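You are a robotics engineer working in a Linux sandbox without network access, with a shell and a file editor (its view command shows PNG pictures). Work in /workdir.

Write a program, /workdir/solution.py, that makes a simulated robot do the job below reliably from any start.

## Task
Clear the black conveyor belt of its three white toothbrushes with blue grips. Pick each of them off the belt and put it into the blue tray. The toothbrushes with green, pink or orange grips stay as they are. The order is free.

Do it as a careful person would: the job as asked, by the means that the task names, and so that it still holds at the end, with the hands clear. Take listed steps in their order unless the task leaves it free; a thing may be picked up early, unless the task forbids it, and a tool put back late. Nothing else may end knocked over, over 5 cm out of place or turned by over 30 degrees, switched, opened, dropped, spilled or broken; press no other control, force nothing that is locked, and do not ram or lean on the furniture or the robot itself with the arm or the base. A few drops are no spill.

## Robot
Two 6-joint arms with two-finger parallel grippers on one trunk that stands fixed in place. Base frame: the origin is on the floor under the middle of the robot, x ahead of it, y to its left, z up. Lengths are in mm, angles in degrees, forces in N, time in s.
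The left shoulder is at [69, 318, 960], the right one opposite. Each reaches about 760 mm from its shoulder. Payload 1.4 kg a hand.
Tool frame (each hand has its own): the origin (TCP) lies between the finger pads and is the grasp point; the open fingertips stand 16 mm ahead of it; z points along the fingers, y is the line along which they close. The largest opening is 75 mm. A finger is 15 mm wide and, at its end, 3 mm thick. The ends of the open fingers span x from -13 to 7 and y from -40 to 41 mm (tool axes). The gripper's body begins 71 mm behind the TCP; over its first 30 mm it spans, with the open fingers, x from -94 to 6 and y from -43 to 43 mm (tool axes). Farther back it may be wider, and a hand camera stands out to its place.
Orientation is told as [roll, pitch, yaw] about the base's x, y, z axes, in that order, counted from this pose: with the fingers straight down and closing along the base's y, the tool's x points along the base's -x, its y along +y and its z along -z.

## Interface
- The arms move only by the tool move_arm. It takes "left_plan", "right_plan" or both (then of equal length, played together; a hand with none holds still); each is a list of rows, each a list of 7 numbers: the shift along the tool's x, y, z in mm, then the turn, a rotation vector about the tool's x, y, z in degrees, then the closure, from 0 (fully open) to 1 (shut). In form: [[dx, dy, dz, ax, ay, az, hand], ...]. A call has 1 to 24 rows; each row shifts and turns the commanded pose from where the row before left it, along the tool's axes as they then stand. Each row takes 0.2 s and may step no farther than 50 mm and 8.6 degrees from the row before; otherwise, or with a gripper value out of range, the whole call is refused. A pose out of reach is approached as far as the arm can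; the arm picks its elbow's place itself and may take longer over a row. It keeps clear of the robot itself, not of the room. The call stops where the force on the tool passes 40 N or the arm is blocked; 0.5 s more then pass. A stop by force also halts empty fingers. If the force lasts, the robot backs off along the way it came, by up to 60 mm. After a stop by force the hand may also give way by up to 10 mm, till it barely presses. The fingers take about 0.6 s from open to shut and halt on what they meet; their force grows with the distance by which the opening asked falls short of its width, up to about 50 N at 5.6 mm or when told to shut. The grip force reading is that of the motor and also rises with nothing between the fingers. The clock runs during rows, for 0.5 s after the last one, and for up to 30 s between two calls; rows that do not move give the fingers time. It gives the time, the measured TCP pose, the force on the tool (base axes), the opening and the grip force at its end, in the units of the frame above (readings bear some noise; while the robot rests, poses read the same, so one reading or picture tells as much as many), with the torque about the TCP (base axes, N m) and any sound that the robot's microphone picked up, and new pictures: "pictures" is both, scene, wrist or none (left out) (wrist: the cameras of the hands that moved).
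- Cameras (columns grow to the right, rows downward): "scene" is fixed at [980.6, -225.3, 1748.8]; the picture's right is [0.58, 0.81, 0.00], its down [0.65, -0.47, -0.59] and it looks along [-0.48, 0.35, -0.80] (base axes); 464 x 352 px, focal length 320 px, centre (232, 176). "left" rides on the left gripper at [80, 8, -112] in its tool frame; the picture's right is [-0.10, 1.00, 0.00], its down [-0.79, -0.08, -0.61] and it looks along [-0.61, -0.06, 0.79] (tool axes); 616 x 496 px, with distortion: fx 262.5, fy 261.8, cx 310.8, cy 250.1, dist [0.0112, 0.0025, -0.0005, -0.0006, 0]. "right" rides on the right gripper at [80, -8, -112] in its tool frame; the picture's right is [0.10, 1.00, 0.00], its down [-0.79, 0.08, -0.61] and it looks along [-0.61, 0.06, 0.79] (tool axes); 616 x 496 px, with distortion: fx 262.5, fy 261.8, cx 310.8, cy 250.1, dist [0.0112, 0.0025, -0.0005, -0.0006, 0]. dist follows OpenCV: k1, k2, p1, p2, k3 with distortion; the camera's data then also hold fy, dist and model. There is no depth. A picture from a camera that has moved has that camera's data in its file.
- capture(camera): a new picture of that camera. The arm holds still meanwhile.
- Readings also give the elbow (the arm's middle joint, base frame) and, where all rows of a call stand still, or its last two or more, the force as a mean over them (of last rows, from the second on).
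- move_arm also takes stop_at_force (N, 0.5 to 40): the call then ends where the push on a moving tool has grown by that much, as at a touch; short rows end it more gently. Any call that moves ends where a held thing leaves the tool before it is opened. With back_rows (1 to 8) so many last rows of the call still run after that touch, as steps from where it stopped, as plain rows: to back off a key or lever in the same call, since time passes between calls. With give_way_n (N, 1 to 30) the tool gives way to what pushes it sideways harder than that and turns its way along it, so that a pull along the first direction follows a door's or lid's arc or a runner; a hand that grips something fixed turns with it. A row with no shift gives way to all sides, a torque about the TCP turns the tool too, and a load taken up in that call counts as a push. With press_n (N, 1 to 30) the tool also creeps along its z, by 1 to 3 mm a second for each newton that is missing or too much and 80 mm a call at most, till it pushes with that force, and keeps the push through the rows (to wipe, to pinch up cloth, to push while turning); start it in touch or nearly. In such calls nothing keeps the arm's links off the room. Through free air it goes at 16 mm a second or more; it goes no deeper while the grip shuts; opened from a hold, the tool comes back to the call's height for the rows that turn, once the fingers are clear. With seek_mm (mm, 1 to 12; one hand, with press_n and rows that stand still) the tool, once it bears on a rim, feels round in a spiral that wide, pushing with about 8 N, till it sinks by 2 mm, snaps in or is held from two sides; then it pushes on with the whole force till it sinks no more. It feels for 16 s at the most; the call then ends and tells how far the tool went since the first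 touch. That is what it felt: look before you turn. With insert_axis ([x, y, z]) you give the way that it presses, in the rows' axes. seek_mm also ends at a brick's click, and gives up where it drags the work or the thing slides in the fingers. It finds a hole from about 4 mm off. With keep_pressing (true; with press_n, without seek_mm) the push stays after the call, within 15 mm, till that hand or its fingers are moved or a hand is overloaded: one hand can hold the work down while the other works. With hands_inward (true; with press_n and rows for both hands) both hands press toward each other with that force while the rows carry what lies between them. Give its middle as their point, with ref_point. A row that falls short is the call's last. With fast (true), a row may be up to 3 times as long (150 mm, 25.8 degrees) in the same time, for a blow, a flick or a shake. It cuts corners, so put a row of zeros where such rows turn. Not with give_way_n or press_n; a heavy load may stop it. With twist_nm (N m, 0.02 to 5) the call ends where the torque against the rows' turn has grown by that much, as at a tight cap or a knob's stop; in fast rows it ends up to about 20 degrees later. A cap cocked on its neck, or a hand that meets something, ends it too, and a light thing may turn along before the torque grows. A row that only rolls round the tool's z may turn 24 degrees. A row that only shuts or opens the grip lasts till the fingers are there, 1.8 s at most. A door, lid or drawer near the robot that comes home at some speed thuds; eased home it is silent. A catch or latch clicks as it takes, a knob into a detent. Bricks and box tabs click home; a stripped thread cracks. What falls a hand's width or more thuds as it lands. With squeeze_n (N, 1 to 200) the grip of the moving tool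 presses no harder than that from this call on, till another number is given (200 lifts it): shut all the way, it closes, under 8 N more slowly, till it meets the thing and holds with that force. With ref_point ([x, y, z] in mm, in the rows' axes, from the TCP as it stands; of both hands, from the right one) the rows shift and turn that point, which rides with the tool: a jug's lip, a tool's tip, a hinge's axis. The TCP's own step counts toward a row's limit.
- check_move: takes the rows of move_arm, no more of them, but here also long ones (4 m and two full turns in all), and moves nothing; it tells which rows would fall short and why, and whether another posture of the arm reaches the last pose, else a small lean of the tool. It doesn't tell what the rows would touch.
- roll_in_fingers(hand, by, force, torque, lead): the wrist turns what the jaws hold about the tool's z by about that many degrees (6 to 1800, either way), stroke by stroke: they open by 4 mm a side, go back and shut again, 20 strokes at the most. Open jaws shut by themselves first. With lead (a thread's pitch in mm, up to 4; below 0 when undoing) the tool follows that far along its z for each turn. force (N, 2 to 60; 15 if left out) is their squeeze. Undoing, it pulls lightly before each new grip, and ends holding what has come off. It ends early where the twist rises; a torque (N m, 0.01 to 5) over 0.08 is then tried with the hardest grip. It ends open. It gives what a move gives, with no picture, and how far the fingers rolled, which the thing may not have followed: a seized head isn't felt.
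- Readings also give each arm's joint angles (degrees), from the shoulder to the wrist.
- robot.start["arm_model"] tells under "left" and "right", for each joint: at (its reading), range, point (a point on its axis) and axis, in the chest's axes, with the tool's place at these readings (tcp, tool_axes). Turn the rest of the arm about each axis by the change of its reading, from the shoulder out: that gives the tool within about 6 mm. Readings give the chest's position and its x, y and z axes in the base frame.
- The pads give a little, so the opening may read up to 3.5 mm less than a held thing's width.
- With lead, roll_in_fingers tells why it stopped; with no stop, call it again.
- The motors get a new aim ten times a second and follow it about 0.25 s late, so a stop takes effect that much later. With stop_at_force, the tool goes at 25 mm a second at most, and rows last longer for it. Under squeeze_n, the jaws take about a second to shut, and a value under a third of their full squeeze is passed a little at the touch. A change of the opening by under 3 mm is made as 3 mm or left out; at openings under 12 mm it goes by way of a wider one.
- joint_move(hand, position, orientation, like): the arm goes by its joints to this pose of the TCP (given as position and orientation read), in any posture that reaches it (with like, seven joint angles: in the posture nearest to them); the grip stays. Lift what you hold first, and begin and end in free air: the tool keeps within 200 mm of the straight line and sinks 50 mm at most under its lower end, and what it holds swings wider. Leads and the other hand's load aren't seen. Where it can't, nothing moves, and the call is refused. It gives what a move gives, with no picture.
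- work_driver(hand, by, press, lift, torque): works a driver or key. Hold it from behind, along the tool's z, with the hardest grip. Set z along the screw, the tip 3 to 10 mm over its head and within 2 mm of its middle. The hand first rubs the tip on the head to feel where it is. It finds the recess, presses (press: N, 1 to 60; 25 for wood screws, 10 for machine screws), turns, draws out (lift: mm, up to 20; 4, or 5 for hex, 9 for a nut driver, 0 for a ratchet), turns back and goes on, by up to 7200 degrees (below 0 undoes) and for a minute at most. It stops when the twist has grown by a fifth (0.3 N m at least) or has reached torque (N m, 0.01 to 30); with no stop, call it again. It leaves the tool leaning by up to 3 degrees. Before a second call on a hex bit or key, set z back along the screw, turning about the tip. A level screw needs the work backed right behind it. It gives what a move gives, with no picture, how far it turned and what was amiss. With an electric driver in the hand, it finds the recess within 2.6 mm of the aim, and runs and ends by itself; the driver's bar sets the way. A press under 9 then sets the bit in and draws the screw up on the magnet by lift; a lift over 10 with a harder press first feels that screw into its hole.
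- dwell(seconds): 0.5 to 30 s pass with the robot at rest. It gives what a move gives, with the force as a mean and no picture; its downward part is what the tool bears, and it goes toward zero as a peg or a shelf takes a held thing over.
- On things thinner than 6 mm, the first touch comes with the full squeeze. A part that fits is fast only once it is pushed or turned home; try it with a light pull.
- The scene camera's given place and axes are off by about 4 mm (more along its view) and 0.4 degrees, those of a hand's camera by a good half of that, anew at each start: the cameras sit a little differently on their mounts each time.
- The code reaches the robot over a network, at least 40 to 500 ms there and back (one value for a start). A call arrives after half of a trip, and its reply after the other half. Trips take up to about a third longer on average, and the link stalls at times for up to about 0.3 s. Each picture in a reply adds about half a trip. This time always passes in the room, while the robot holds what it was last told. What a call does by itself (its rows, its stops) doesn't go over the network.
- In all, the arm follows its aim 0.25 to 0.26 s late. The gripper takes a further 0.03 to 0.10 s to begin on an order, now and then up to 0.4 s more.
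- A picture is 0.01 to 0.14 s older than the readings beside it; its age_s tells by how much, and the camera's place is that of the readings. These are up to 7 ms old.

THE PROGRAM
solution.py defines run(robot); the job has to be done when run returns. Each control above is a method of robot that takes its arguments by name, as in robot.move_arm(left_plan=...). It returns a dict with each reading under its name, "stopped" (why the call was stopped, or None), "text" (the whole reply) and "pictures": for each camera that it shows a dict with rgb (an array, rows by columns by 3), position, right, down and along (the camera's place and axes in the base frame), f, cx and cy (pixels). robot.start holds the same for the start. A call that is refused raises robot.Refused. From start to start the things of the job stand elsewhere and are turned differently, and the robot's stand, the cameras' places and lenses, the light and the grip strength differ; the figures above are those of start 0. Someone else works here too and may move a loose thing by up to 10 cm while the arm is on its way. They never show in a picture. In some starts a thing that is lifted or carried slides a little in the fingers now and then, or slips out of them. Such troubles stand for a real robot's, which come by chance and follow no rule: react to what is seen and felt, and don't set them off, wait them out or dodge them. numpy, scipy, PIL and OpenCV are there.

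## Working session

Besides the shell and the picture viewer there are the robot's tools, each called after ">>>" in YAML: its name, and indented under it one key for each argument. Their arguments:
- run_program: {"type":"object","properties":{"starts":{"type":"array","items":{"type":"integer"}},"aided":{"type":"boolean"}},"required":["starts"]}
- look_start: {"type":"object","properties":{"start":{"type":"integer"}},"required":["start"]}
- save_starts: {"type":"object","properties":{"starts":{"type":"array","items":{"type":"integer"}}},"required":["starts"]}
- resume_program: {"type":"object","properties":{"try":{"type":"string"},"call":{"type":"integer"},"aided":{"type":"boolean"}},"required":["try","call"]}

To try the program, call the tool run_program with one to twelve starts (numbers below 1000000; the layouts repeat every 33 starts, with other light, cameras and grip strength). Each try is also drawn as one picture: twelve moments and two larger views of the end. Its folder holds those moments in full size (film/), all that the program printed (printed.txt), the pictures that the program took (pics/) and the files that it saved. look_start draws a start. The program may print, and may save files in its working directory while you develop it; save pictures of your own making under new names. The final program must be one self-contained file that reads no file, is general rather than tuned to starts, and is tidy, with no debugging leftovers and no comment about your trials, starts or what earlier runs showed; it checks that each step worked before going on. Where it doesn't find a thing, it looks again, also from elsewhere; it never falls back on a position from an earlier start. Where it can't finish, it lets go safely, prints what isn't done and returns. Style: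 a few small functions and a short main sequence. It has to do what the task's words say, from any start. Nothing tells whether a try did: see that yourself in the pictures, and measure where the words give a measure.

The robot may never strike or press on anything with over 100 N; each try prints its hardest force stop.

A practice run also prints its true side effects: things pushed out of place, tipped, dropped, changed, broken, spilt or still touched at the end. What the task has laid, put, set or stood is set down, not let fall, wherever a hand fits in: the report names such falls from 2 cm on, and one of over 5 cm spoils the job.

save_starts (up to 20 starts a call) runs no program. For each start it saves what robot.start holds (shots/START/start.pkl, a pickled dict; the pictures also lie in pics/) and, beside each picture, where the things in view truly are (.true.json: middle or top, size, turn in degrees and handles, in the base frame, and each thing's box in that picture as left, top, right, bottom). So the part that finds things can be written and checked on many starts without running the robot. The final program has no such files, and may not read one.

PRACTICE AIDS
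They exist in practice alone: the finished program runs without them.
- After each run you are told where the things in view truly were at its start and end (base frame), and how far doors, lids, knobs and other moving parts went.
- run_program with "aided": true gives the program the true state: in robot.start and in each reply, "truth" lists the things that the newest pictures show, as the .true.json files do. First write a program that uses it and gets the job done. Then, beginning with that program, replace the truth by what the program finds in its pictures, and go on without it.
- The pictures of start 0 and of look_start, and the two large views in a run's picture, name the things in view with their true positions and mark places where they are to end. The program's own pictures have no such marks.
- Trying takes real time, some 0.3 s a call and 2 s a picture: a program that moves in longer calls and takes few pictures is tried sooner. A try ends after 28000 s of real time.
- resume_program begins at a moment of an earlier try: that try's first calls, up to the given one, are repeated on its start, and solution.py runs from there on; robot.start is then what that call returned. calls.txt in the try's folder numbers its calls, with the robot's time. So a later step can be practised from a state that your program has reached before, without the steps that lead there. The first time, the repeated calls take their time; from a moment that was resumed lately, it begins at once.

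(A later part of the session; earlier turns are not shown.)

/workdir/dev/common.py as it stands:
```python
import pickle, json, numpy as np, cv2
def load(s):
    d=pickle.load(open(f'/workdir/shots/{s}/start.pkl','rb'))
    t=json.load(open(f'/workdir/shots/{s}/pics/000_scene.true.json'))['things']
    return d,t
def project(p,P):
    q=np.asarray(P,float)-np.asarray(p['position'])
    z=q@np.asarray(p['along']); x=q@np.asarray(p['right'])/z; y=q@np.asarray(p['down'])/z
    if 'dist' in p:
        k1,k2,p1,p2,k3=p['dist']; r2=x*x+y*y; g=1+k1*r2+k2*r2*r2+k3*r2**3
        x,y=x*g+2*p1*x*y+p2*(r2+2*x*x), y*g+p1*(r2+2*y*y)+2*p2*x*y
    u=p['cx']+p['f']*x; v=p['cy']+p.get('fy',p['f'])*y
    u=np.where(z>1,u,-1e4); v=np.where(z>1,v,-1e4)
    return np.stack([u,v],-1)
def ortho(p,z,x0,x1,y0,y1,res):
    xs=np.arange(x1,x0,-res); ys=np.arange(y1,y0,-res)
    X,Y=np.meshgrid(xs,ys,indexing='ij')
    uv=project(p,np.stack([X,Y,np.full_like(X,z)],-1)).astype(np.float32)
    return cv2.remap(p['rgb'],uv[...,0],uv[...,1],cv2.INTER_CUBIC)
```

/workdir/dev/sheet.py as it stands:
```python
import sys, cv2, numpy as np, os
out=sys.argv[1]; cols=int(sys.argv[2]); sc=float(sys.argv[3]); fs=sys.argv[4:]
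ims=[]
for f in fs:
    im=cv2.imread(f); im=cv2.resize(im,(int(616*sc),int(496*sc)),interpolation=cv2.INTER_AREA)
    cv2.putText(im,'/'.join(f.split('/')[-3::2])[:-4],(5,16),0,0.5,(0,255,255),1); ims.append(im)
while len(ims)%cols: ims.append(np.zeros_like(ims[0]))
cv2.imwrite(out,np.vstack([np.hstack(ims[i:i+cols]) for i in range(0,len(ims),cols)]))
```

View /tmp/o.png

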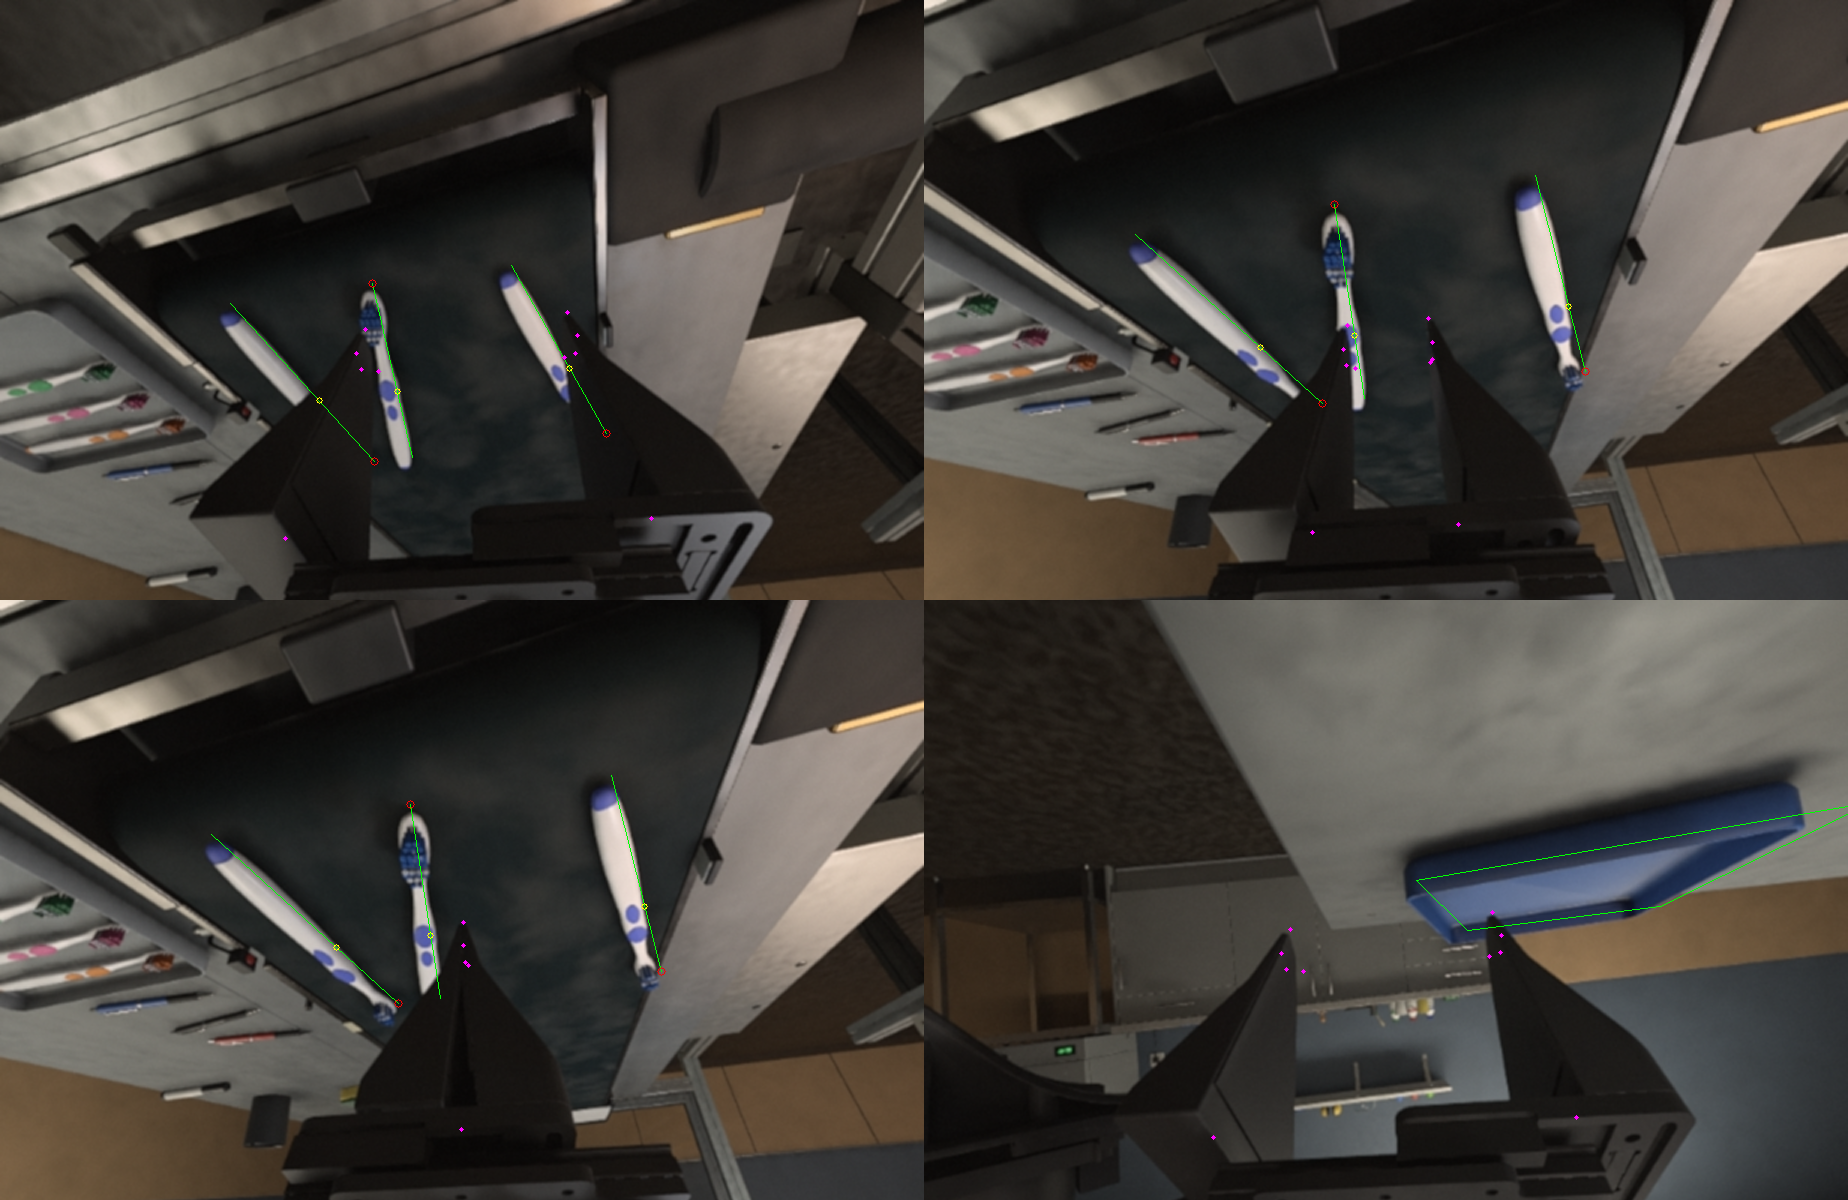

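```bash
cd /workdir; for s in 0 1 31; do ls runs/005_start$s/pics | grep left.png | tr '\n' ' '; echo; done;  python3 dev/sheet.py /tmp/o2.png 4 0.7 $(ls runs/005_start0/pics/*left.png | sed -n 6,9p) $(ls runs/005_start31/pics/*left.png | sed -n 6,9p) $(ls runs/005_start1/pics/*left.png | sed -n '18p;19p;21p;26p')
```

```text
000_left.png 003_left.png 004_left.png 005_left.png 006_left.png 007_left.png 009_left.png 010_left.png 011_left.png 013_left.png 016_left.png 017_left.png 018_left.png 
000_left.png 003_left.png 004_left.png 005_left.png 006_left.png 007_left.png 009_left.png 010_left.png 011_left.png 013_left.png 016_left.png 017_left.png 018_left.png 019_left.png 020_left.png 021_left.png 026_left.png 027_left.png 028_left.png 029_left.png 030_left.png 032_left.png 035_left.png 036_left.png 037_left.png 038_left.png 039_left.png 040_left.png 
000_left.png 003_left.png 004_left.png 005_left.png 006_left.png 007_left.png 009_left.png 010_left.png 011_left.png 013_left.png 016_left.png 017_left.png 018_left.png 
```

View /tmp/o2.png

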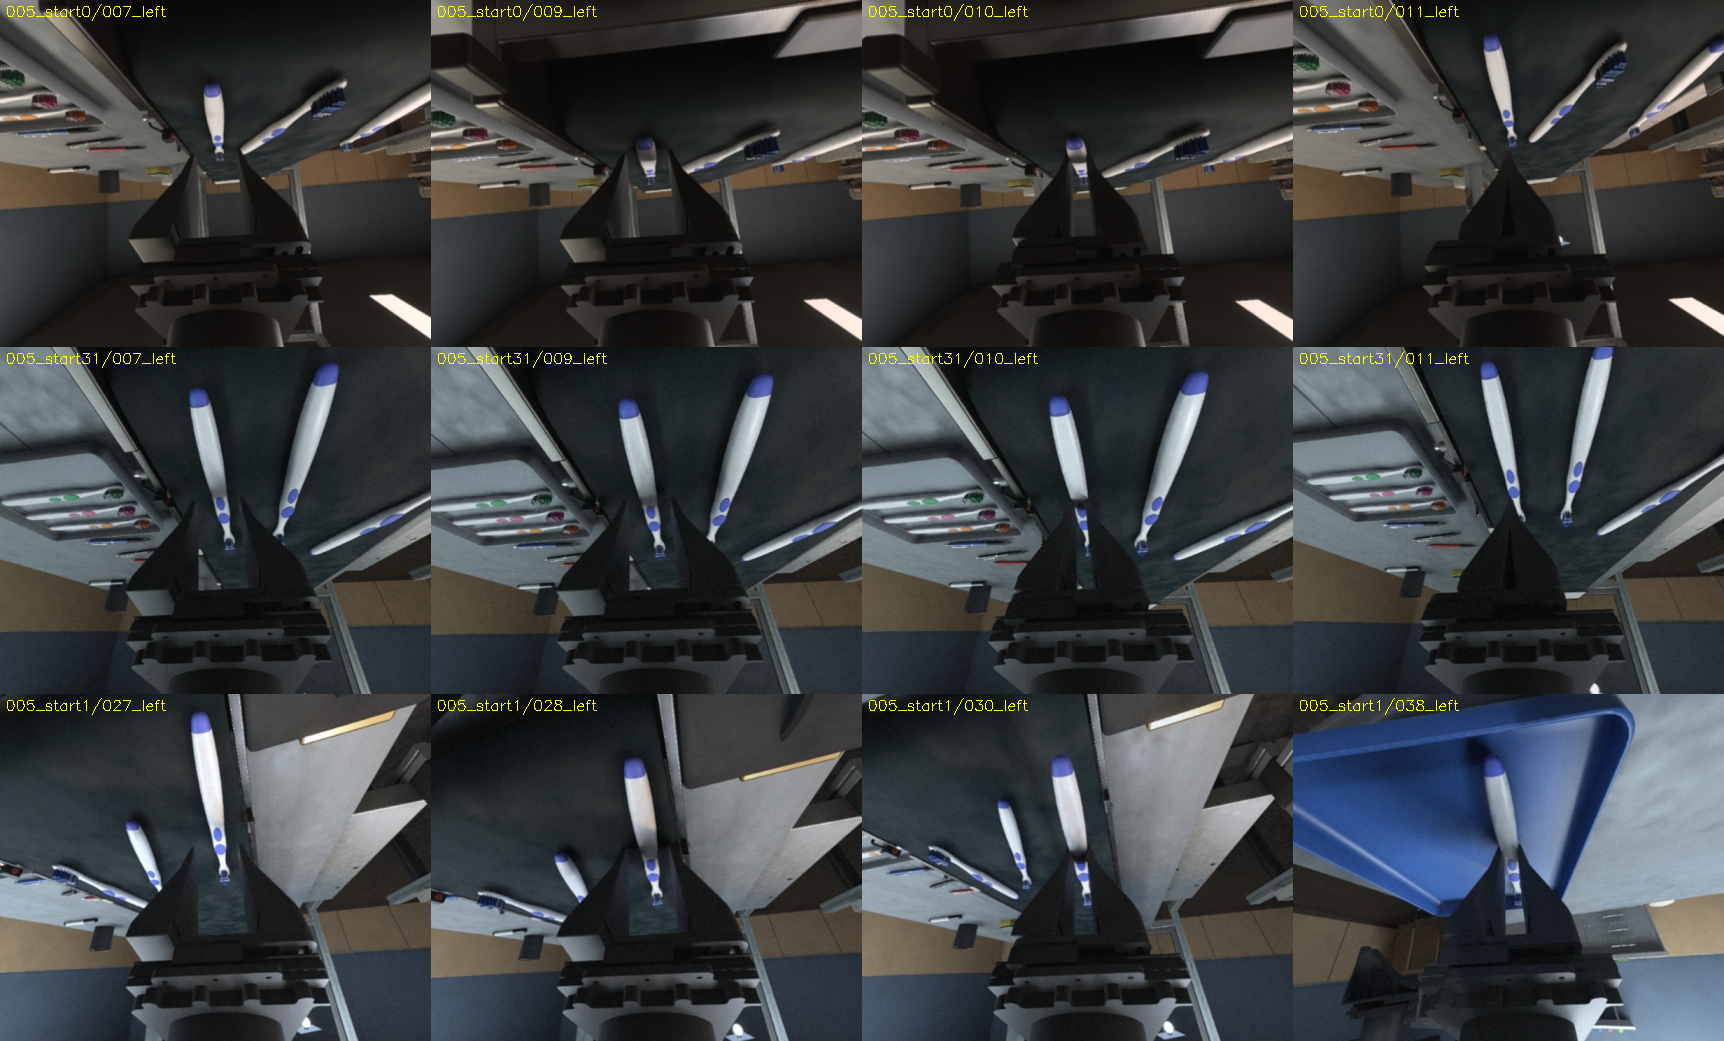

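```bash
cd /workdir; cat > /tmp/t.py <<'E'
import sys; sys.path.insert(0,'/workdir/dev')
from common import *; from kin import *
out=[]
for s in (4,31):
    d,t=load(s); p=d['pictures']['left']; P,R=pose_of(d,'left')
    xs=np.arange(30,-60,-0.15); zs=np.arange(-70,30,0.15)
    Z,X=np.meshgrid(zs,xs,indexing='ij')
    uv=project(p,P+np.stack([X,np.full_like(X,-37.5),Z],-1)@R.T).astype(np.float32)
    im=cv2.remap(p['rgb'],uv[...,0],uv[...,1],cv2.INTER_CUBIC)[:,:,::-1]
    im=(255*np.clip(im/110.,0,1)**0.8).astype(np.uint8).copy()
    for x in range(-50,30,10):
        c=int((30-x)/.15); cv2.line(im,(c,0),(c,700),(0,150,150),1); cv2.putText(im,str(x),(c,12),0,0.4,(0,255,255))
    for z in range(-60,30,10):
        c=int((z+70)/.15); cv2.line(im,(0,c),(700,c),(0,150,150),1); cv2.putText(im,str(z),(0,c),0,0.4,(0,255,255))
    out.append(im)
cv2.imwrite('/tmp/o.png',np.hstack(out))
E
python3 /tmp/t.py
cat > solution.py <<'E'
import numpy as np, pickle
from scipy.spatial.transform import Rotation as Rot
DOWN=np.diag([-1.,1.,-1.]); AX=np.array([60.,300,0])
np.set_printoptions(precision=1,suppress=True,linewidth=200)
def pose_of(r,hand='left'):
    return np.array(r[hand+'_position'],float), Rot.from_euler('xyz',r[hand+'_orientation'],degrees=True).as_matrix()@DOWN
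def tool(yaw,tilt,roll=0):
    return Rot.from_euler('ZXY',[yaw,roll,-tilt],degrees=True).as_matrix()@DOWN
def rows(p,R,q,S,g,step=40,turn=8):
    w=Rot.from_matrix(R.T@S).as_rotvec(degrees=True)
    n=int(max(1,np.ceil(np.linalg.norm(q-p)/step),np.ceil(np.linalg.norm(w)/turn)))
    out=[]
    for i in range(n):
        out.append([*(R.T@(q-p)/n),*(w/n),g]); R=R@Rot.from_rotvec(w/n,degrees=True).as_matrix()
    return [[float(v) for v in r] for r in out]
def hd(a): return np.array([np.cos(np.radians(a)),np.sin(np.radians(a)),0])
def run(robot):
    log=[]
    st={'c':pose_of(robot.start),'g':0}
    def go(q,S,g=None,tag='',step=40,**k):
        q=np.array(q,float)
        if g is not None: st['g']=g
        r=robot.move_arm(left_plan=rows(*st['c'],q,S,st['g'],step),**k)
        st['c']=(q,S); r['cmd']=(q,S); r['tag']=tag; log.append(r)
        return r
    def cyl(r,b,z): return AX+r*hd(b)+[0,0,z]
    p,R=pose_of(robot.start)
    go(p+[0,0,60],R,tag='up')
    b0=np.degrees(np.arctan2(p[1]-300,p[0]-60))
    go(cyl(280,b0,1010),tool(b0,20),tag='up2')
    go(cyl(350,30,1010),tool(45,15),0.6,tag='view',pictures='wrist')
    go(cyl(440,30,1000),tool(45,12),tag='view',pictures='wrist')
    go(cyl(470,28,1020),tool(35,25),tag='view',pictures='wrist')
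    rng=np.random.default_rng(1)
    c=cyl(490,30,980)
    for i in range(8):
        go(c+rng.uniform(-25,25,3),tool(45+rng.uniform(-20,20),30+rng.uniform(-6,10)),tag='rand',pictures='wrist')
    go(c,tool(45,30),tag='mid')
    for d in (3,3,3,-3,-3,-3,-3,-3,-3,3,3,3): go(st['c'][0]+d*hd(120),st['c'][1],tag='lat')
    b=[t for t in robot.start['truth'] if t['name']=='blank toothbrush'][2]
    yaw=(b['yaw']-45+90)%180-90+45; S=tool(yaw,30); c=np.array(b['centre'])-20*hd(yaw)
    go([c[0],c[1],970],S,0.5,tag='hover',pictures='wrist')
    for z in range(940,884,-5): go([c[0],c[1],z],S,tag='down',pictures='wrist' if z in(940,885) else 'none')
    go(*st['c'],1,tag='shut'); go(*st['c'],1,tag='shut',pictures='wrist')
    for z in (895,905,915,925,935,960,990): go([c[0],c[1],z],S,tag='up',pictures='wrist' if z==990 else 'none')
    go([c[0],c[1],905],S,tag='down'); go(*st['c'],0.55,tag='open'); go([c[0],c[1],980],S,tag='up')
    pickle.dump(log,open('log.pkl','wb'))
E
```

```text
(no output)
```

View /tmp/o.png

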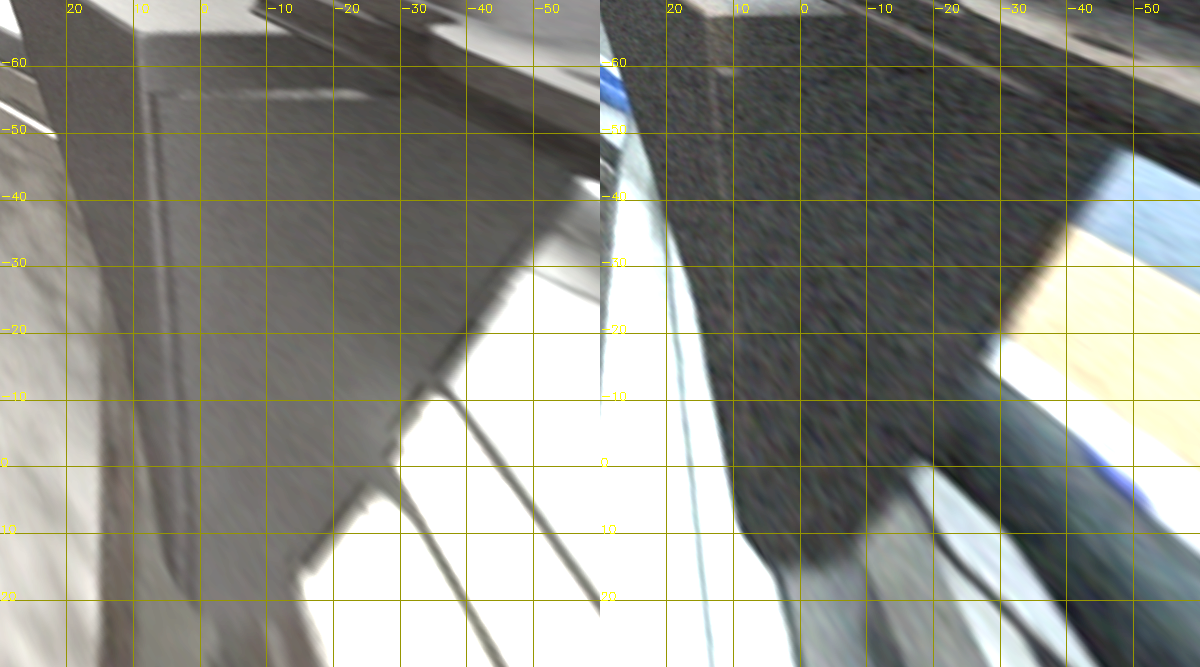

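>>> run_program:
  starts: [1,9,24]
  aided: true

```text
start 1: the program ran to its end; ended at 57 s after 51 calls; force stops 0; side effects: none; picture: runs/006_start1/film.png
truly, at the start (base frame, mm): blank toothbrush middle [574.0, 506.0, 909.0], turned -133.0 degrees; blue tray middle [518.0, 12.0, 841.0], turned -150.0 degrees; blank toothbrush middle [384.0, 571.0, 909.0], turned 37.0 degrees; blank toothbrush middle [486.0, 537.0, 909.0], turned 24.0 degrees
truly, at the end (base frame, mm): blank toothbrush middle [574.0, 506.0, 909.0], turned -133.0 degrees; blue tray middle [518.0, 12.0, 841.0], turned -150.0 degrees; blank toothbrush middle [384.0, 571.0, 909.0], turned 37.0 degrees; blank toothbrush middle [487.0, 533.0, 909.0], turned 21.0 degrees; blank orange-grip toothbrush middle [676.0, 338.0, 843.0], turned 134.0 degrees; blank green-grip toothbrush middle [621.0, 286.0, 843.0], turned 135.0 degrees; blank pink-grip toothbrush middle [651.0, 309.0, 843.0], turned 135.0 degrees; grey tray middle [636.0, 298.0, 841.0], turned 45.0 degrees; pen middle [742.0, 383.0, 835.0], turned 129.0 degrees; pen middle [779.0, 441.0, 835.0], turned 142.0 degrees; pen middle [812.0, 496.0, 835.0], turned 125.0 degrees

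start 9: the program ran to its end; ended at 50 s after 51 calls; force stops 0; side effects: none; picture: runs/006_start9/film.png
truly, at the start (base frame, mm): blank toothbrush middle [577.0, 485.0, 909.0], turned -119.0 degrees; blue tray middle [549.0, 35.0, 841.0], turned -65.0 degrees; blank toothbrush middle [508.0, 538.0, 909.0], turned -121.0 degrees; blank toothbrush middle [415.0, 547.0, 909.0], turned -148.0 degrees
truly, at the end (base frame, mm): blank toothbrush middle [577.0, 485.0, 909.0], turned -119.0 degrees; blue tray middle [549.0, 35.0, 841.0], turned -65.0 degrees; blank toothbrush middle [508.0, 538.0, 909.0], turned -121.0 degrees; blank toothbrush middle [421.0, 550.0, 909.0], turned -147.0 degrees; blank green-grip toothbrush middle [611.0, 296.0, 843.0], turned 135.0 degrees; grey tray middle [626.0, 308.0, 841.0], turned 45.0 degrees; blank pink-grip toothbrush middle [642.0, 319.0, 843.0], turned 135.0 degrees; blank orange-grip toothbrush middle [666.0, 348.0, 843.0], turned 134.0 degrees; pen middle [732.0, 392.0, 835.0], turned 129.0 degrees; pen middle [769.0, 450.0, 835.0], turned 142.0 degrees; pen middle [803.0, 506.0, 835.0], turned 125.0 degrees

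start 24: the program ran to its end; ended at 61 s after 51 calls; force stops 0; side effects: none; picture: runs/006_start24/film.png
truly, at the start (base frame, mm): blank toothbrush middle [527.0, 528.0, 909.0], turned -153.0 degrees; blue tray middle [601.0, -3.0, 841.0], turned -124.0 degrees; blank toothbrush middle [474.0, 559.0, 909.0], turned 45.0 degrees; blank toothbrush middle [449.0, 609.0, 909.0], turned 30.0 degrees
truly, at the end (base frame, mm): blank toothbrush middle [527.0, 528.0, 909.0], turned -153.0 degrees; blue tray middle [601.0, -3.0, 841.0], turned -124.0 degrees; blank toothbrush middle [537.0, 611.0, 909.0], turned 44.0 degrees; blank toothbrush middle [460.0, 601.0, 909.0], turned 30.0 degrees; blank green-grip toothbrush middle [669.0, 354.0, 843.0], turned 135.0 degrees; grey tray middle [684.0, 366.0, 841.0], turned 45.0 degrees; blank pink-grip toothbrush middle [700.0, 377.0, 843.0], turned 135.0 degrees; blank orange-grip toothbrush middle [724.0, 406.0, 843.0], turned 134.0 degrees; pen middle [790.0, 450.0, 835.0], turned 129.0 degrees; pen middle [827.0, 508.0, 835.0], turned 142.0 degrees; pen middle [861.0, 564.0, 835.0], turned 125.0 degrees
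```

```bash
cd /workdir; cat > /tmp/t.py <<'E'
import sys; sys.path.insert(0,'/workdir/dev')
from common import *; from kin import *
np.set_printoptions(precision=1,suppress=True,linewidth=200,formatter={'float':lambda v:'%5.1f'%v})
for s in (1,24):
    log=pickle.load(open(f'runs/006_start{s}/log.pkl','rb')); prev=None
    for r in log[1:]:
        qc=ik('left',*r['cmd'])[:6]; P,R=pose_of(r,'left'); qm=ik('left',P,R)[:6]
        b=[t['centre'][:2] for t in r['truth'] if t['name']=='blank toothbrush']
        if prev is not None and (s==1 or r['tag'] in ('down','shut','up','hover')): print('%5s'%r['tag'],'mv',qc-prev,'dq',qm-qc,'dp',P-r['cmd'][0],'z %.1f'%P[2],'Fz',r['left_wrist_force'][2],r['left_grip_width'], b[1] if s==24 else '')
        prev=qc
    print()
E
python3 /tmp/t.py
```

```text
 view mv [-37.5  20.3 -22.2   7.4   3.8 -14.5] dq [  0.2  -1.0   1.2  -0.8  -0.2   0.1] dp [ -2.0  -0.2   0.1] z 1010.1 Fz 0.7 30.2 
 view mv [  0.3  28.7 -40.9  15.0  -0.8   0.1] dq [ -0.1  -2.0   3.2  -1.7   0.0   0.0] dp [ -2.2  -1.9   1.0] z 1001.0 Fz -4.6 30.2 
 view mv [ -2.8  -7.7  10.1 -15.6   0.1   7.6] dq [  0.3   0.6  -0.1   0.5   0.0  -0.3] dp [ -2.2   1.2  -4.5] z 1015.5 Fz 5.2 30.2 
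 rand mv [  2.0   4.3   7.1 -11.3  12.3 -23.2] dq [ -0.1  -0.7   0.7  -0.0  -0.3   0.4] dp [ -1.2  -2.6   2.3] z 964.5 Fz -3.3 30.2 
 rand mv [  1.4   1.7  -6.7   6.2  -8.9  15.3] dq [ -0.2  -0.8   0.8  -0.6   0.3  -0.2] dp [  0.2  -1.2   2.5] z 978.0 Fz -4.5 30.2 
 rand mv [ -3.8  -2.0   5.1  -5.2   7.1 -11.6] dq [ -0.0   0.8   0.0  -0.0  -0.2   0.2] dp [  0.6  -0.8  -6.5] z 965.0 Fz 0.1 30.2 
 rand mv [  0.7  -8.1  12.3  -6.6 -11.2  21.6] dq [ -0.3   0.9  -0.3   0.3   0.3  -0.4] dp [  1.1  -2.0  -5.9] z 969.3 Fz 2.5 30.2 
 rand mv [ -5.1  -1.0   3.6  -6.1  22.4 -29.7] dq [  0.2  -0.2   0.5   0.0  -0.6   0.5] dp [ -2.2  -0.4  -1.6] z 977.7 Fz -0.2 30.2 
 rand mv [  6.6  -4.5  10.5 -13.8 -23.5  32.7] dq [ -0.1   0.6  -0.5   0.6   0.1  -0.2] dp [  0.3  -1.0  -3.3] z 965.5 Fz 1.6 30.2 
 rand mv [ -4.8   3.5 -12.2  18.5  15.6 -25.4] dq [  0.2  -0.4   0.2  -0.4  -0.3   0.3] dp [ -0.2   1.0   2.0] z 988.2 Fz 1.0 30.2 
 rand mv [  0.9  12.8 -21.8  14.7  -9.5  10.7] dq [ -0.3  -1.0   1.0  -0.6   0.3  -0.1] dp [ -0.1  -2.1   3.4] z 984.8 Fz -5.0 30.2 
  mid mv [  3.1  -9.0  16.5 -12.5   0.7   2.0] dq [ -0.0   0.9  -0.2   0.3  -0.2  -0.1] dp [  0.1  -0.9  -6.6] z 973.4 Fz 3.5 30.2 
  lat mv [  0.4  -0.0   0.1  -0.1  -0.2   0.3] dq [ -0.2   0.7   0.1   0.1  -0.0  -0.1] dp [  0.3  -1.5  -6.1] z 973.9 Fz 0.8 30.2 
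  lat mv [  0.4  -0.0   0.1  -0.1  -0.2   0.3] dq [ -0.2   0.6   0.2   0.1   0.1  -0.1] dp [  0.0  -1.4  -6.1] z 973.9 Fz 0.9 30.2 
  lat mv [  0.4  -0.0   0.0  -0.1  -0.2   0.3] dq [ -0.2   0.6  -0.0   0.3   0.1  -0.1] dp [  0.0  -1.5  -5.3] z 974.7 Fz 2.6 30.2 
  lat mv [ -0.4   0.0  -0.0   0.1   0.2  -0.3] dq [  0.0   0.6   0.1   0.1  -0.1   0.2] dp [ -0.7  -0.1  -5.7] z 974.3 Fz 1.3 30.2 
  lat mv [ -0.4   0.0  -0.1   0.1   0.2  -0.3] dq [  0.2   0.6   0.1   0.0  -0.2   0.3] dp [ -1.0   1.0  -6.0] z 974.0 Fz 2.8 30.2 
  lat mv [ -0.4   0.0  -0.1   0.1   0.2  -0.3] dq [  0.1   0.5   0.4  -0.1  -0.3   0.3] dp [ -0.8  -0.5  -6.0] z 974.0 Fz 0.1 30.2 
  lat mv [ -0.4   0.0  -0.1   0.1   0.2  -0.3] dq [  0.1   0.5   0.3  -0.1  -0.5   0.4] dp [ -0.6  -0.3  -5.9] z 974.1 Fz 1.0 30.2 
  lat mv [ -0.4   0.0  -0.1   0.1   0.2  -0.3] dq [  0.1   0.5   0.4  -0.2  -0.5   0.3] dp [ -0.5  -0.3  -6.3] z 973.7 Fz -0.1 30.2 
  lat mv [ -0.4   0.1  -0.1   0.1   0.2  -0.3] dq [  0.2   0.4   0.5  -0.4  -0.6   0.5] dp [ -0.4  -0.2  -6.0] z 974.0 Fz -0.5 30.2 
  lat mv [  0.4  -0.1   0.1  -0.1  -0.2   0.3] dq [ -0.1   0.4   0.5  -0.3  -0.4   0.1] dp [  0.1  -1.6  -5.9] z 974.1 Fz 0.1 30.2 
  lat mv [  0.4  -0.0   0.1  -0.1  -0.2   0.3] dq [ -0.3   0.5   0.4  -0.2  -0.2  -0.1] dp [  0.9  -2.7  -6.1] z 973.9 Fz -1.4 30.2 
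  lat mv [  0.4  -0.0   0.1  -0.1  -0.2   0.3] dq [ -0.1   0.5   0.2  -0.0  -0.1  -0.1] dp [  0.3  -1.5  -5.6] z 974.4 Fz -0.3 30.2 
hover mv [  1.4  -6.5  12.2  -6.6 -11.1  19.5] dq [ -0.2   0.9  -0.5   0.6   0.2  -0.3] dp [  0.4  -0.9  -5.2] z 964.8 Fz 1.3 37.3 
 down mv [  0.0   0.4   6.3  -6.7   0.0   0.0] dq [ -0.2   0.5  -0.4   0.3   0.3  -0.4] dp [  0.8  -0.7  -1.7] z 938.3 Fz 2.0 37.3 
 down mv [  0.0   0.1   0.9  -1.1   0.0   0.0] dq [ -0.2   0.3  -0.3   0.4   0.3  -0.4] dp [ -0.0  -1.3  -1.6] z 933.4 Fz 1.2 37.3 
 down mv [  0.0   0.2   0.9  -1.1   0.0   0.0] dq [ -0.2   0.3  -0.6   0.6   0.3  -0.4] dp [  0.5  -0.7   0.4] z 930.4 Fz 0.6 37.3 
 down mv [  0.0   0.2   0.9  -1.1   0.0   0.0] dq [ -0.1   0.0  -0.3   0.6   0.2  -0.3] dp [ -0.4  -0.9   0.9] z 925.9 Fz 1.4 37.3 
 down mv [  0.0   0.2   0.9  -1.1   0.0   0.0] dq [ -0.1  -0.1  -0.4   0.6   0.2  -0.4] dp [ -0.3  -1.0   1.8] z 921.8 Fz 1.3 37.3 
 down mv [  0.0   0.2   0.8  -1.1   0.0   0.0] dq [ -0.1  -0.3  -0.8   1.2   0.2  -0.4] dp [ -0.2  -1.1   5.2] z 920.2 Fz 5.1 37.3 
 down mv [  0.0   0.2   0.8  -1.0   0.0   0.0] dq [ -0.1  -0.6  -1.4   2.0   0.2  -0.3] dp [ -0.4  -0.8  10.1] z 920.1 Fz 6.4 37.3 
 down mv [  0.0   0.3   0.8  -1.0   0.0   0.0] dq [ -0.1  -1.2  -1.5   2.3   0.3  -0.4] dp [ -0.4  -0.9  14.7] z 919.7 Fz 8.7 37.1 
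 down mv [  0.0   0.3   0.8  -1.0   0.0   0.0] dq [ -0.1  -1.8  -1.7   2.7   0.2  -0.3] dp [ -0.5  -1.1  19.5] z 919.5 Fz 9.6 37.1 
 down mv [  0.0   0.3   0.7  -1.0   0.0   0.0] dq [  0.1  -2.5  -1.5   2.7  -0.1  -0.3] dp [ -0.9  -0.6  24.3] z 919.3 Fz 9.7 37.3 
 down mv [  0.0   0.3   0.7  -1.0   0.0   0.0] dq [ -0.1  -3.1  -1.6   3.1  -0.1  -0.3] dp [ -0.6  -1.5  28.8] z 918.8 Fz 13.2 37.1 
 down mv [  0.0   0.3   0.7  -1.0   0.0   0.0] dq [ -0.0  -3.6  -1.9   3.7  -0.2  -0.4] dp [ -0.5  -1.6  33.4] z 918.4 Fz 13.6 37.1 
 shut mv [  0.0   0.0   0.0   0.0   0.0   0.0] dq [ -0.3  -3.7  -1.0   1.0  -1.3  -0.3] dp [  7.5  -3.1  33.4] z 918.4 Fz 10.3 11.2 
 shut mv [  0.0   0.0   0.0   0.0   0.0   0.0] dq [ -0.3  -3.7  -1.0   1.0  -1.3  -0.3] dp [  7.5  -3.1  33.4] z 918.4 Fz 10.3 11.2 
   up mv [  0.0  -0.6  -1.4   2.0   0.0   0.0] dq [ -0.3  -2.9  -0.1  -0.6  -1.3  -0.4] dp [  7.8  -3.3  24.0] z 919.0 Fz 4.4 11.2 
   up mv [  0.0  -0.6  -1.5   2.1   0.0   0.0] dq [ -0.3  -2.0   0.6  -1.4  -1.1  -0.4] dp [  6.7  -3.0  14.6] z 919.6 Fz 1.0 11.2 
   up mv [  0.0  -0.5  -1.6   2.1   0.0   0.0] dq [ -0.3  -1.3   0.9  -0.8  -0.7  -0.3] dp [  2.1  -3.9   6.3] z 921.3 Fz -1.6 11.2 
   up mv [  0.0  -0.4  -1.7   2.1   0.0   0.0] dq [ -0.3  -1.0   1.0  -0.7  -0.5  -0.4] dp [  0.5  -4.2   3.0] z 928.0 Fz -0.8 11.2 
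   up mv [  0.0  -0.3  -1.8   2.1   0.0   0.0] dq [ -0.3  -0.6   0.9  -0.7  -0.4  -0.4] dp [  0.8  -4.1   0.5] z 935.5 Fz -2.9 11.2 
   up mv [  0.0  -0.5  -5.0   5.5   0.0   0.0] dq [ -0.3  -0.2   1.1  -0.9  -0.4  -0.3] dp [  0.9  -3.7  -3.7] z 956.3 Fz -2.3 11.2 
   up mv [  0.0   0.2  -7.1   6.9   0.0   0.0] dq [ -0.1  -0.3   0.7  -0.6  -0.5  -0.1] dp [  1.1  -2.3  -0.5] z 989.5 Fz -0.9 11.2 
 down mv [  0.0   1.5  17.3 -18.8   0.0   0.0] dq [ -0.0  -1.7  -0.6   1.3  -0.5  -0.1] dp [  0.1  -2.0  14.4] z 919.4 Fz 8.1 11.2 
 open mv [  0.0   0.0   0.0   0.0   0.0   0.0] dq [ -0.0  -1.8  -0.7   1.5  -0.1   0.0] dp [ -0.6  -1.0  15.7] z 920.7 Fz 0.3 34.2 
   up mv [  0.0  -1.7 -14.7  16.4   0.0   0.0] dq [  0.0  -0.2   0.8  -0.5   0.0  -0.1] dp [ -1.0  -0.2  -2.4] z 977.6 Fz -3.8 34.2 

hover mv [ 11.2  -4.1   8.6  -5.2 -13.0  22.8] dq [  0.0   1.9  -2.6   1.8   0.0  -0.3] dp [  2.5   2.1  -2.2] z 967.8 Fz 1.9 37.8 [537.0, 611.0]
 down mv [  0.0   0.2   6.5  -6.7   0.0   0.0] dq [  0.1   0.9  -2.1   1.6   0.4  -0.2] dp [  0.3   3.2   2.3] z 942.3 Fz 2.2 37.8 [537.0, 611.0]
 down mv [  0.0   0.1   1.0  -1.1   0.0   0.0] dq [  0.1   0.7  -1.2   1.2   0.4  -0.1] dp [ -1.0   1.5  -0.9] z 934.1 Fz 0.9 37.8 [537.0, 611.0]
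 down mv [  0.0   0.1   0.9  -1.1   0.0   0.0] dq [  0.1   0.4  -1.2   1.3   0.4  -0.1] dp [ -1.4   1.5   1.7] z 931.7 Fz 3.7 37.8 [537.0, 611.0]
 down mv [  0.0   0.2   0.9  -1.1   0.0   0.0] dq [  0.2  -0.0  -1.4   1.6   0.4  -0.1] dp [ -1.5   1.9   6.0] z 931.0 Fz 4.6 37.8 [537.0, 611.0]
 down mv [  0.0   0.2   0.9  -1.1   0.0   0.0] dq [  0.1  -0.7  -1.5   1.9   0.4  -0.2] dp [ -1.7   1.7  11.1] z 931.1 Fz 6.5 37.8 [537.0, 611.0]
 down mv [  0.0   0.2   0.9  -1.1   0.0   0.0] dq [  0.1  -0.9  -2.2   2.7   0.4  -0.1] dp [ -1.3   1.6  15.6] z 930.6 Fz 7.9 37.8 [537.0, 611.0]
 down mv [  0.0   0.2   0.8  -1.0   0.0   0.0] dq [  0.2  -1.3  -2.6   3.3   0.4  -0.1] dp [ -1.7   2.0  20.3] z 930.3 Fz 9.0 37.8 [537.0, 611.0]
 down mv [  0.0   0.2   0.8  -1.0   0.0   0.0] dq [  0.2  -2.0  -2.3   3.3   0.4  -0.1] dp [ -2.4   2.1  24.8] z 929.8 Fz 11.1 37.8 [537.0, 611.0]
 down mv [  0.0   0.3   0.8  -1.0   0.0   0.0] dq [  0.2  -2.6  -2.5   3.7   0.3  -0.0] dp [ -2.2   1.7  29.4] z 929.4 Fz 12.7 37.5 [537.0, 611.0]
 down mv [  0.0   0.3   0.8  -1.0   0.0   0.0] dq [  0.1  -3.1  -2.7   4.1   0.5  -0.1] dp [ -1.7   1.3  33.9] z 928.9 Fz 14.6 37.5 [537.0, 611.0]
 down mv [  0.0   0.3   0.7  -1.0   0.0   0.0] dq [  0.1  -3.6  -2.8   4.4   0.5  -0.1] dp [ -1.8   1.3  38.4] z 928.4 Fz 16.1 37.5 [537.0, 611.0]
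 down mv [  0.0   0.3   0.7  -1.0   0.0   0.0] dq [  0.2  -4.1  -3.2   5.0   0.4  -0.1] dp [ -2.0   1.6  43.1] z 928.1 Fz 17.2 37.5 [537.0, 611.0]
 shut mv [  0.0   0.0   0.0   0.0   0.0   0.0] dq [  0.3  -4.1  -2.8   3.9   1.5   0.2] dp [ -2.8   6.9  42.9] z 927.9 Fz 14.8 11.8 [537.0, 611.0]
 shut mv [  0.0   0.0   0.0   0.0   0.0   0.0] dq [  0.3  -4.1  -2.8   3.9   1.5   0.2] dp [ -2.8   6.9  42.9] z 927.9 Fz 16.1 11.8 [537.0, 611.0]
   up mv [  0.0  -0.6  -1.4   2.0   0.0   0.0] dq [  0.3  -3.6  -1.4   2.1   1.5   0.2] dp [ -3.0   6.6  33.9] z 928.9 Fz 9.9 11.8 [537.0, 611.0]
   up mv [  0.0  -0.5  -1.5   2.1   0.0   0.0] dq [  0.3  -3.2   0.1   0.2   1.5   0.2] dp [ -3.3   6.4  24.8] z 929.8 Fz 4.9 11.8 [537.0, 611.0]
   up mv [  0.0  -0.5  -1.6   2.1   0.0   0.0] dq [  0.3  -1.9  -0.0  -0.1   1.4   0.2] dp [ -2.9   6.5  15.3] z 930.3 Fz 1.6 11.8 [537.0, 611.0]
   up mv [  0.0  -0.4  -1.7   2.1   0.0   0.0] dq [  0.3  -1.4   0.7  -0.0   0.6   0.2] dp [ -4.7   2.1   6.9] z 931.9 Fz -1.5 11.8 [537.0, 611.0]
   up mv [  0.0  -0.3  -1.8   2.1   0.0   0.0] dq [  0.3  -0.3   0.4  -0.2   0.5   0.2] dp [ -3.3   2.5   0.3] z 935.3 Fz -2.0 11.8 [537.0, 611.0]
   up mv [  0.0  -0.4  -5.2   5.5   0.0   0.0] dq [  0.3  -0.1  -0.2   0.1   0.4   0.2] dp [ -2.2   3.0   1.7] z 961.7 Fz -2.5 11.8 [537.0, 611.0]
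   up mv [  0.0   0.4  -7.4   7.0   0.0   0.0] dq [  0.2  -0.4  -0.0   0.2   0.5   0.0] dp [ -2.6   1.8   3.4] z 993.4 Fz -4.1 11.8 [537.0, 611.0]
 down mv [  0.0   1.1  17.8 -18.9   0.0   0.0] dq [  0.1  -1.6  -2.5   1.7   0.5   0.1] dp [  3.3   5.9  25.0] z 930.0 Fz 10.3 11.8 [537.0, 611.0]
   up mv [  0.0  -1.3 -15.1  16.5   0.0   0.0] dq [ -0.2  -1.0   0.7  -0.4  -0.2  -0.2] dp [  0.6  -2.8   4.3] z 984.3 Fz -2.6 33.8 [537.0, 611.0]
```

```bash
cd /workdir; python3 - <<'E'
s=open('solution.py').read()
i=s.index("    go(cyl(350,30,1010)")
s=s[:i]+'''    go(cyl(350,30,1010),tool(45,15),1,tag='view',pictures='wrist')
    b=[t for t in robot.start['truth'] if t['name']=='blank toothbrush'][2]
    c=np.array(b['centre']); yaw=(b['yaw']-45+90)%180-90+45
    def cam_at(P,S): return P-S@[80,8,-112]
    for off,h,tilt,hh in ((-5,145,0,-90),(40,140,5,-90),(80,110,15,-90),(100,85,28,-90),(110,70,40,-90),(100,75,35,-60)):
        S=tool(yaw+hh,tilt)
        q=cam_at(c-off*hd(yaw+hh)+[0,0,h],S)
        if off<0: go(q+[-60,-30,40],tool(yaw-45,10))
        go(q,S,tag='b',pictures='wrist'); print(q,log[-1]['left_position'])
    go(cyl(380,30,1010),tool(0,20))
    go(cyl(220,25,1010),tool(25,20),tag='back')
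    go(cyl(220,-5,1010),tool(-5,20),tag='swing',pictures='wrist')
    go(cyl(220,-32,1010),tool(-32,20),tag='swing',pictures='wrist')
    for r,z,t in ((420,980,10),(480,950,10),(520,950,20),(520,900,25),(540,900,35),(560,900,45)):
        go(cyl(r,-32,z),tool(-32,t),tag='t',pictures='both')
    pickle.dump(log,open('log.pkl','wb'))
'''
open('solution.py','w').write(s)
E
```

```text
(no output)
```

>>> run_program:
  starts: [1]
  aided: true

```text
start 1: the program ran to its end; ended at 31 s after 20 calls; force stops 0; side effects: none; picture: runs/007_start1/film.png
truly, at the start (base frame, mm): blank toothbrush middle [574.0, 506.0, 909.0], turned -133.0 degrees; blue tray middle [518.0, 12.0, 841.0], turned -150.0 degrees; blank toothbrush middle [384.0, 571.0, 909.0], turned 37.0 degrees; blank toothbrush middle [486.0, 537.0, 909.0], turned 24.0 degrees
truly, at the end (base frame, mm): blank toothbrush middle [574.0, 506.0, 909.0], turned -133.0 degrees; blue tray middle [518.0, 12.0, 841.0], turned -150.0 degrees; blank toothbrush middle [384.0, 571.0, 909.0], turned 37.0 degrees; blank toothbrush middle [486.0, 537.0, 909.0], turned 24.0 degrees; blank green-grip toothbrush middle [621.0, 286.0, 843.0], turned 135.0 degrees; grey tray middle [636.0, 298.0, 841.0], turned 45.0 degrees; blank pink-grip toothbrush middle [651.0, 309.0, 843.0], turned 135.0 degrees; blank orange-grip toothbrush middle [676.0, 338.0, 843.0], turned 134.0 degrees; pen middle [742.0, 383.0, 835.0], turned 129.0 degrees
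[513.3 456.1 942. ] [491.6, 445.5, 957.9]
[498.8 488.6 944.4] [468.4, 471.7, 949.5]
[489.4 509.8 931.5] [456.2, 488.9, 936.3]
[488.1 512.5 932.7] [454.9, 491.4, 936.9]
[488.2 512.5 944.6] [454.8, 494.7, 948.5]
[505.4 513.  938.1] [470.6, 499.1, 944.0]
```

```bash
cd /workdir; python3 dev/sheet.py /tmp/o2.png 4 0.7 $(ls runs/007_start1/pics/*left.png | sed -n '3,8p;9p;11,15p')
```

```text
(no output)
```

View /tmp/o2.png

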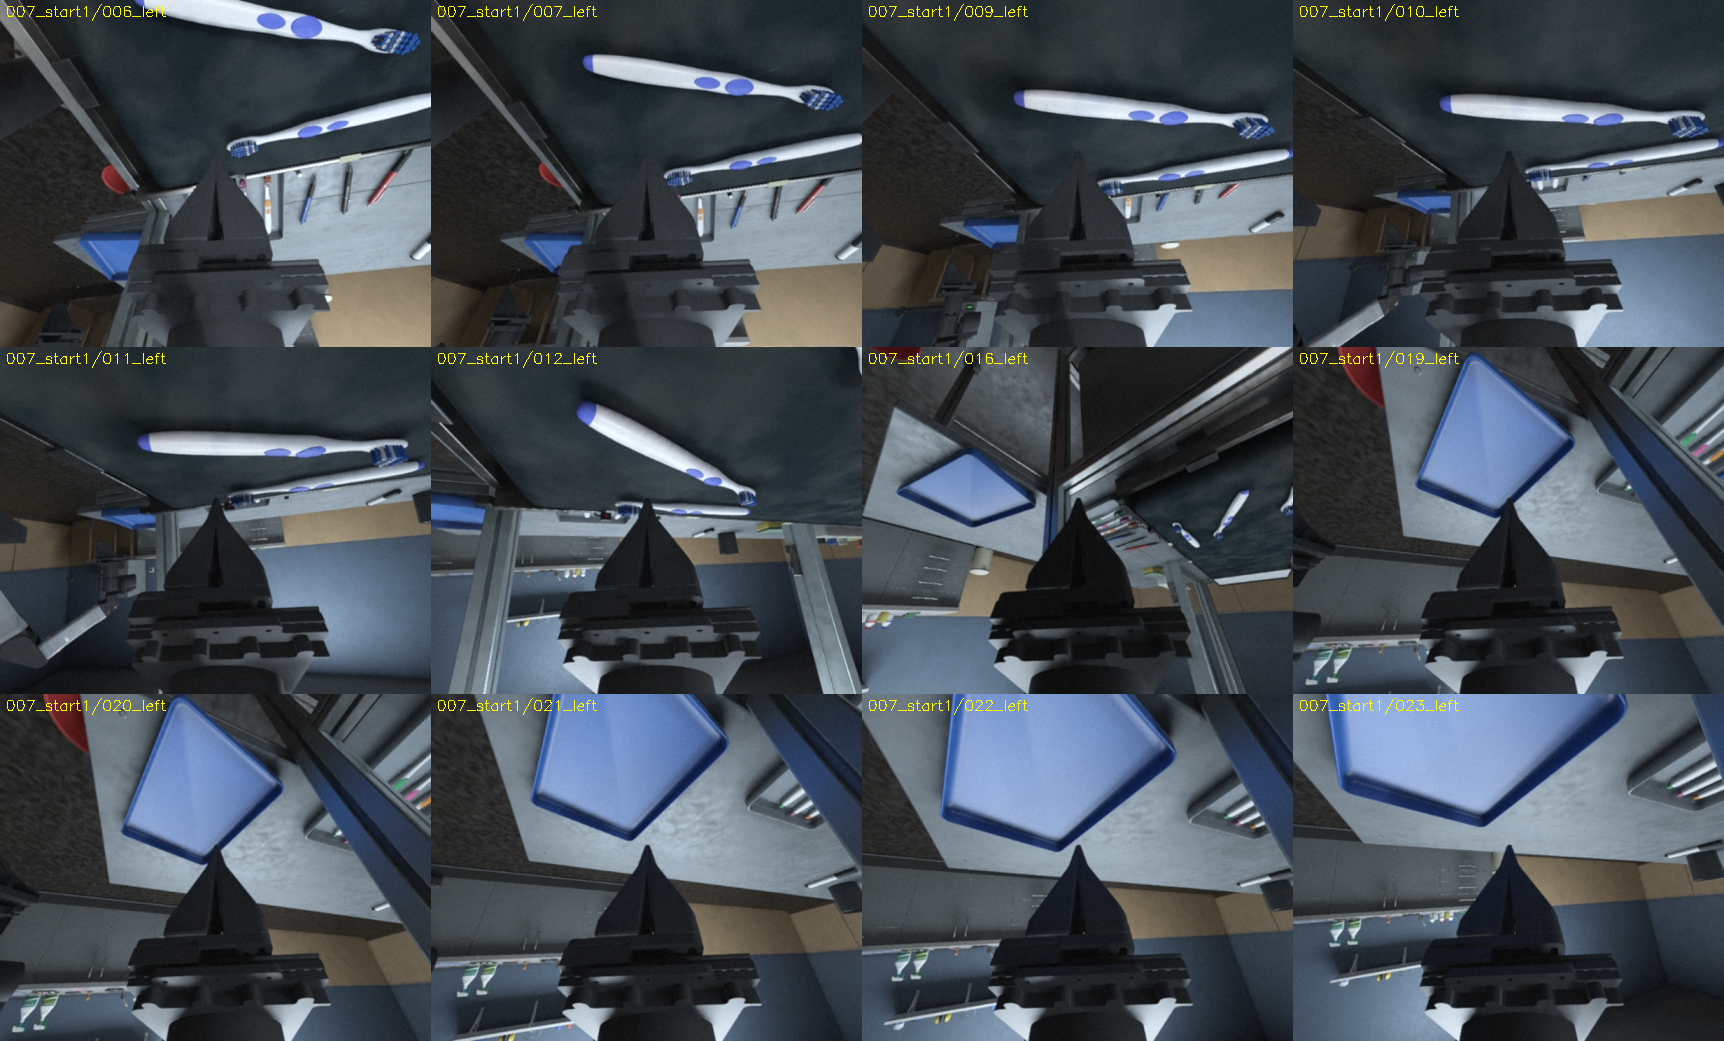

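```bash
cd /workdir; cat > /tmp/t.py <<'E'
import sys; sys.path.insert(0,'/workdir/dev')
from common import *; from kin import *
log=pickle.load(open('runs/007_start1/log.pkl','rb'))
L=[r for r in log if r['tag']=='b']
c=np.array([486,537,907.]); a=np.radians(24); e=np.array([np.cos(a),np.sin(a),0]); n=np.array([-e[1],e[0],0])
out=[]
for r in L[0:5]:
    p=r['pictures']['left']
    v=c-p['position']; v-=e*(v@e); dist=np.linalg.norm(v); v/=dist; u=np.cross(e,v)
    if u[2]<0:u=-u
    ss=np.arange(-110,110,.125); ts=np.arange(16,-16,-.125)
    T,S=np.meshgrid(ts,ss,indexing='ij')
    uv=project(p,c+S[...,None]*e+T[...,None]*u).astype(np.float32)
    im=cv2.remap(p['rgb'],uv[...,0],uv[...,1],cv2.INTER_CUBIC)[:,:,::-1].copy()
    for s in range(-100,101,10):
        x=int((s+110)*8); cv2.line(im,(x,0),(x,256),(0,130,130),1); cv2.putText(im,str(s),(x,12),0,0.4,(0,255,255))
    for t in range(-15,16,5):
        y=int((16-t)*8); cv2.line(im,(0,y),(1760,y),(0,130,130),1); cv2.putText(im,str(t),(0,y),0,0.4,(0,255,255))
    cv2.putText(im,'elev %.0f dist %.0f'%(np.degrees(np.arcsin(-v[2])),dist),(30,40),0,0.6,(0,255,0))
    out.append(im)
cv2.imwrite('/tmp/o.png',np.vstack([out[1],out[2],out[4]]))
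E
python3 /tmp/t.py
```

```text
(no output)
```

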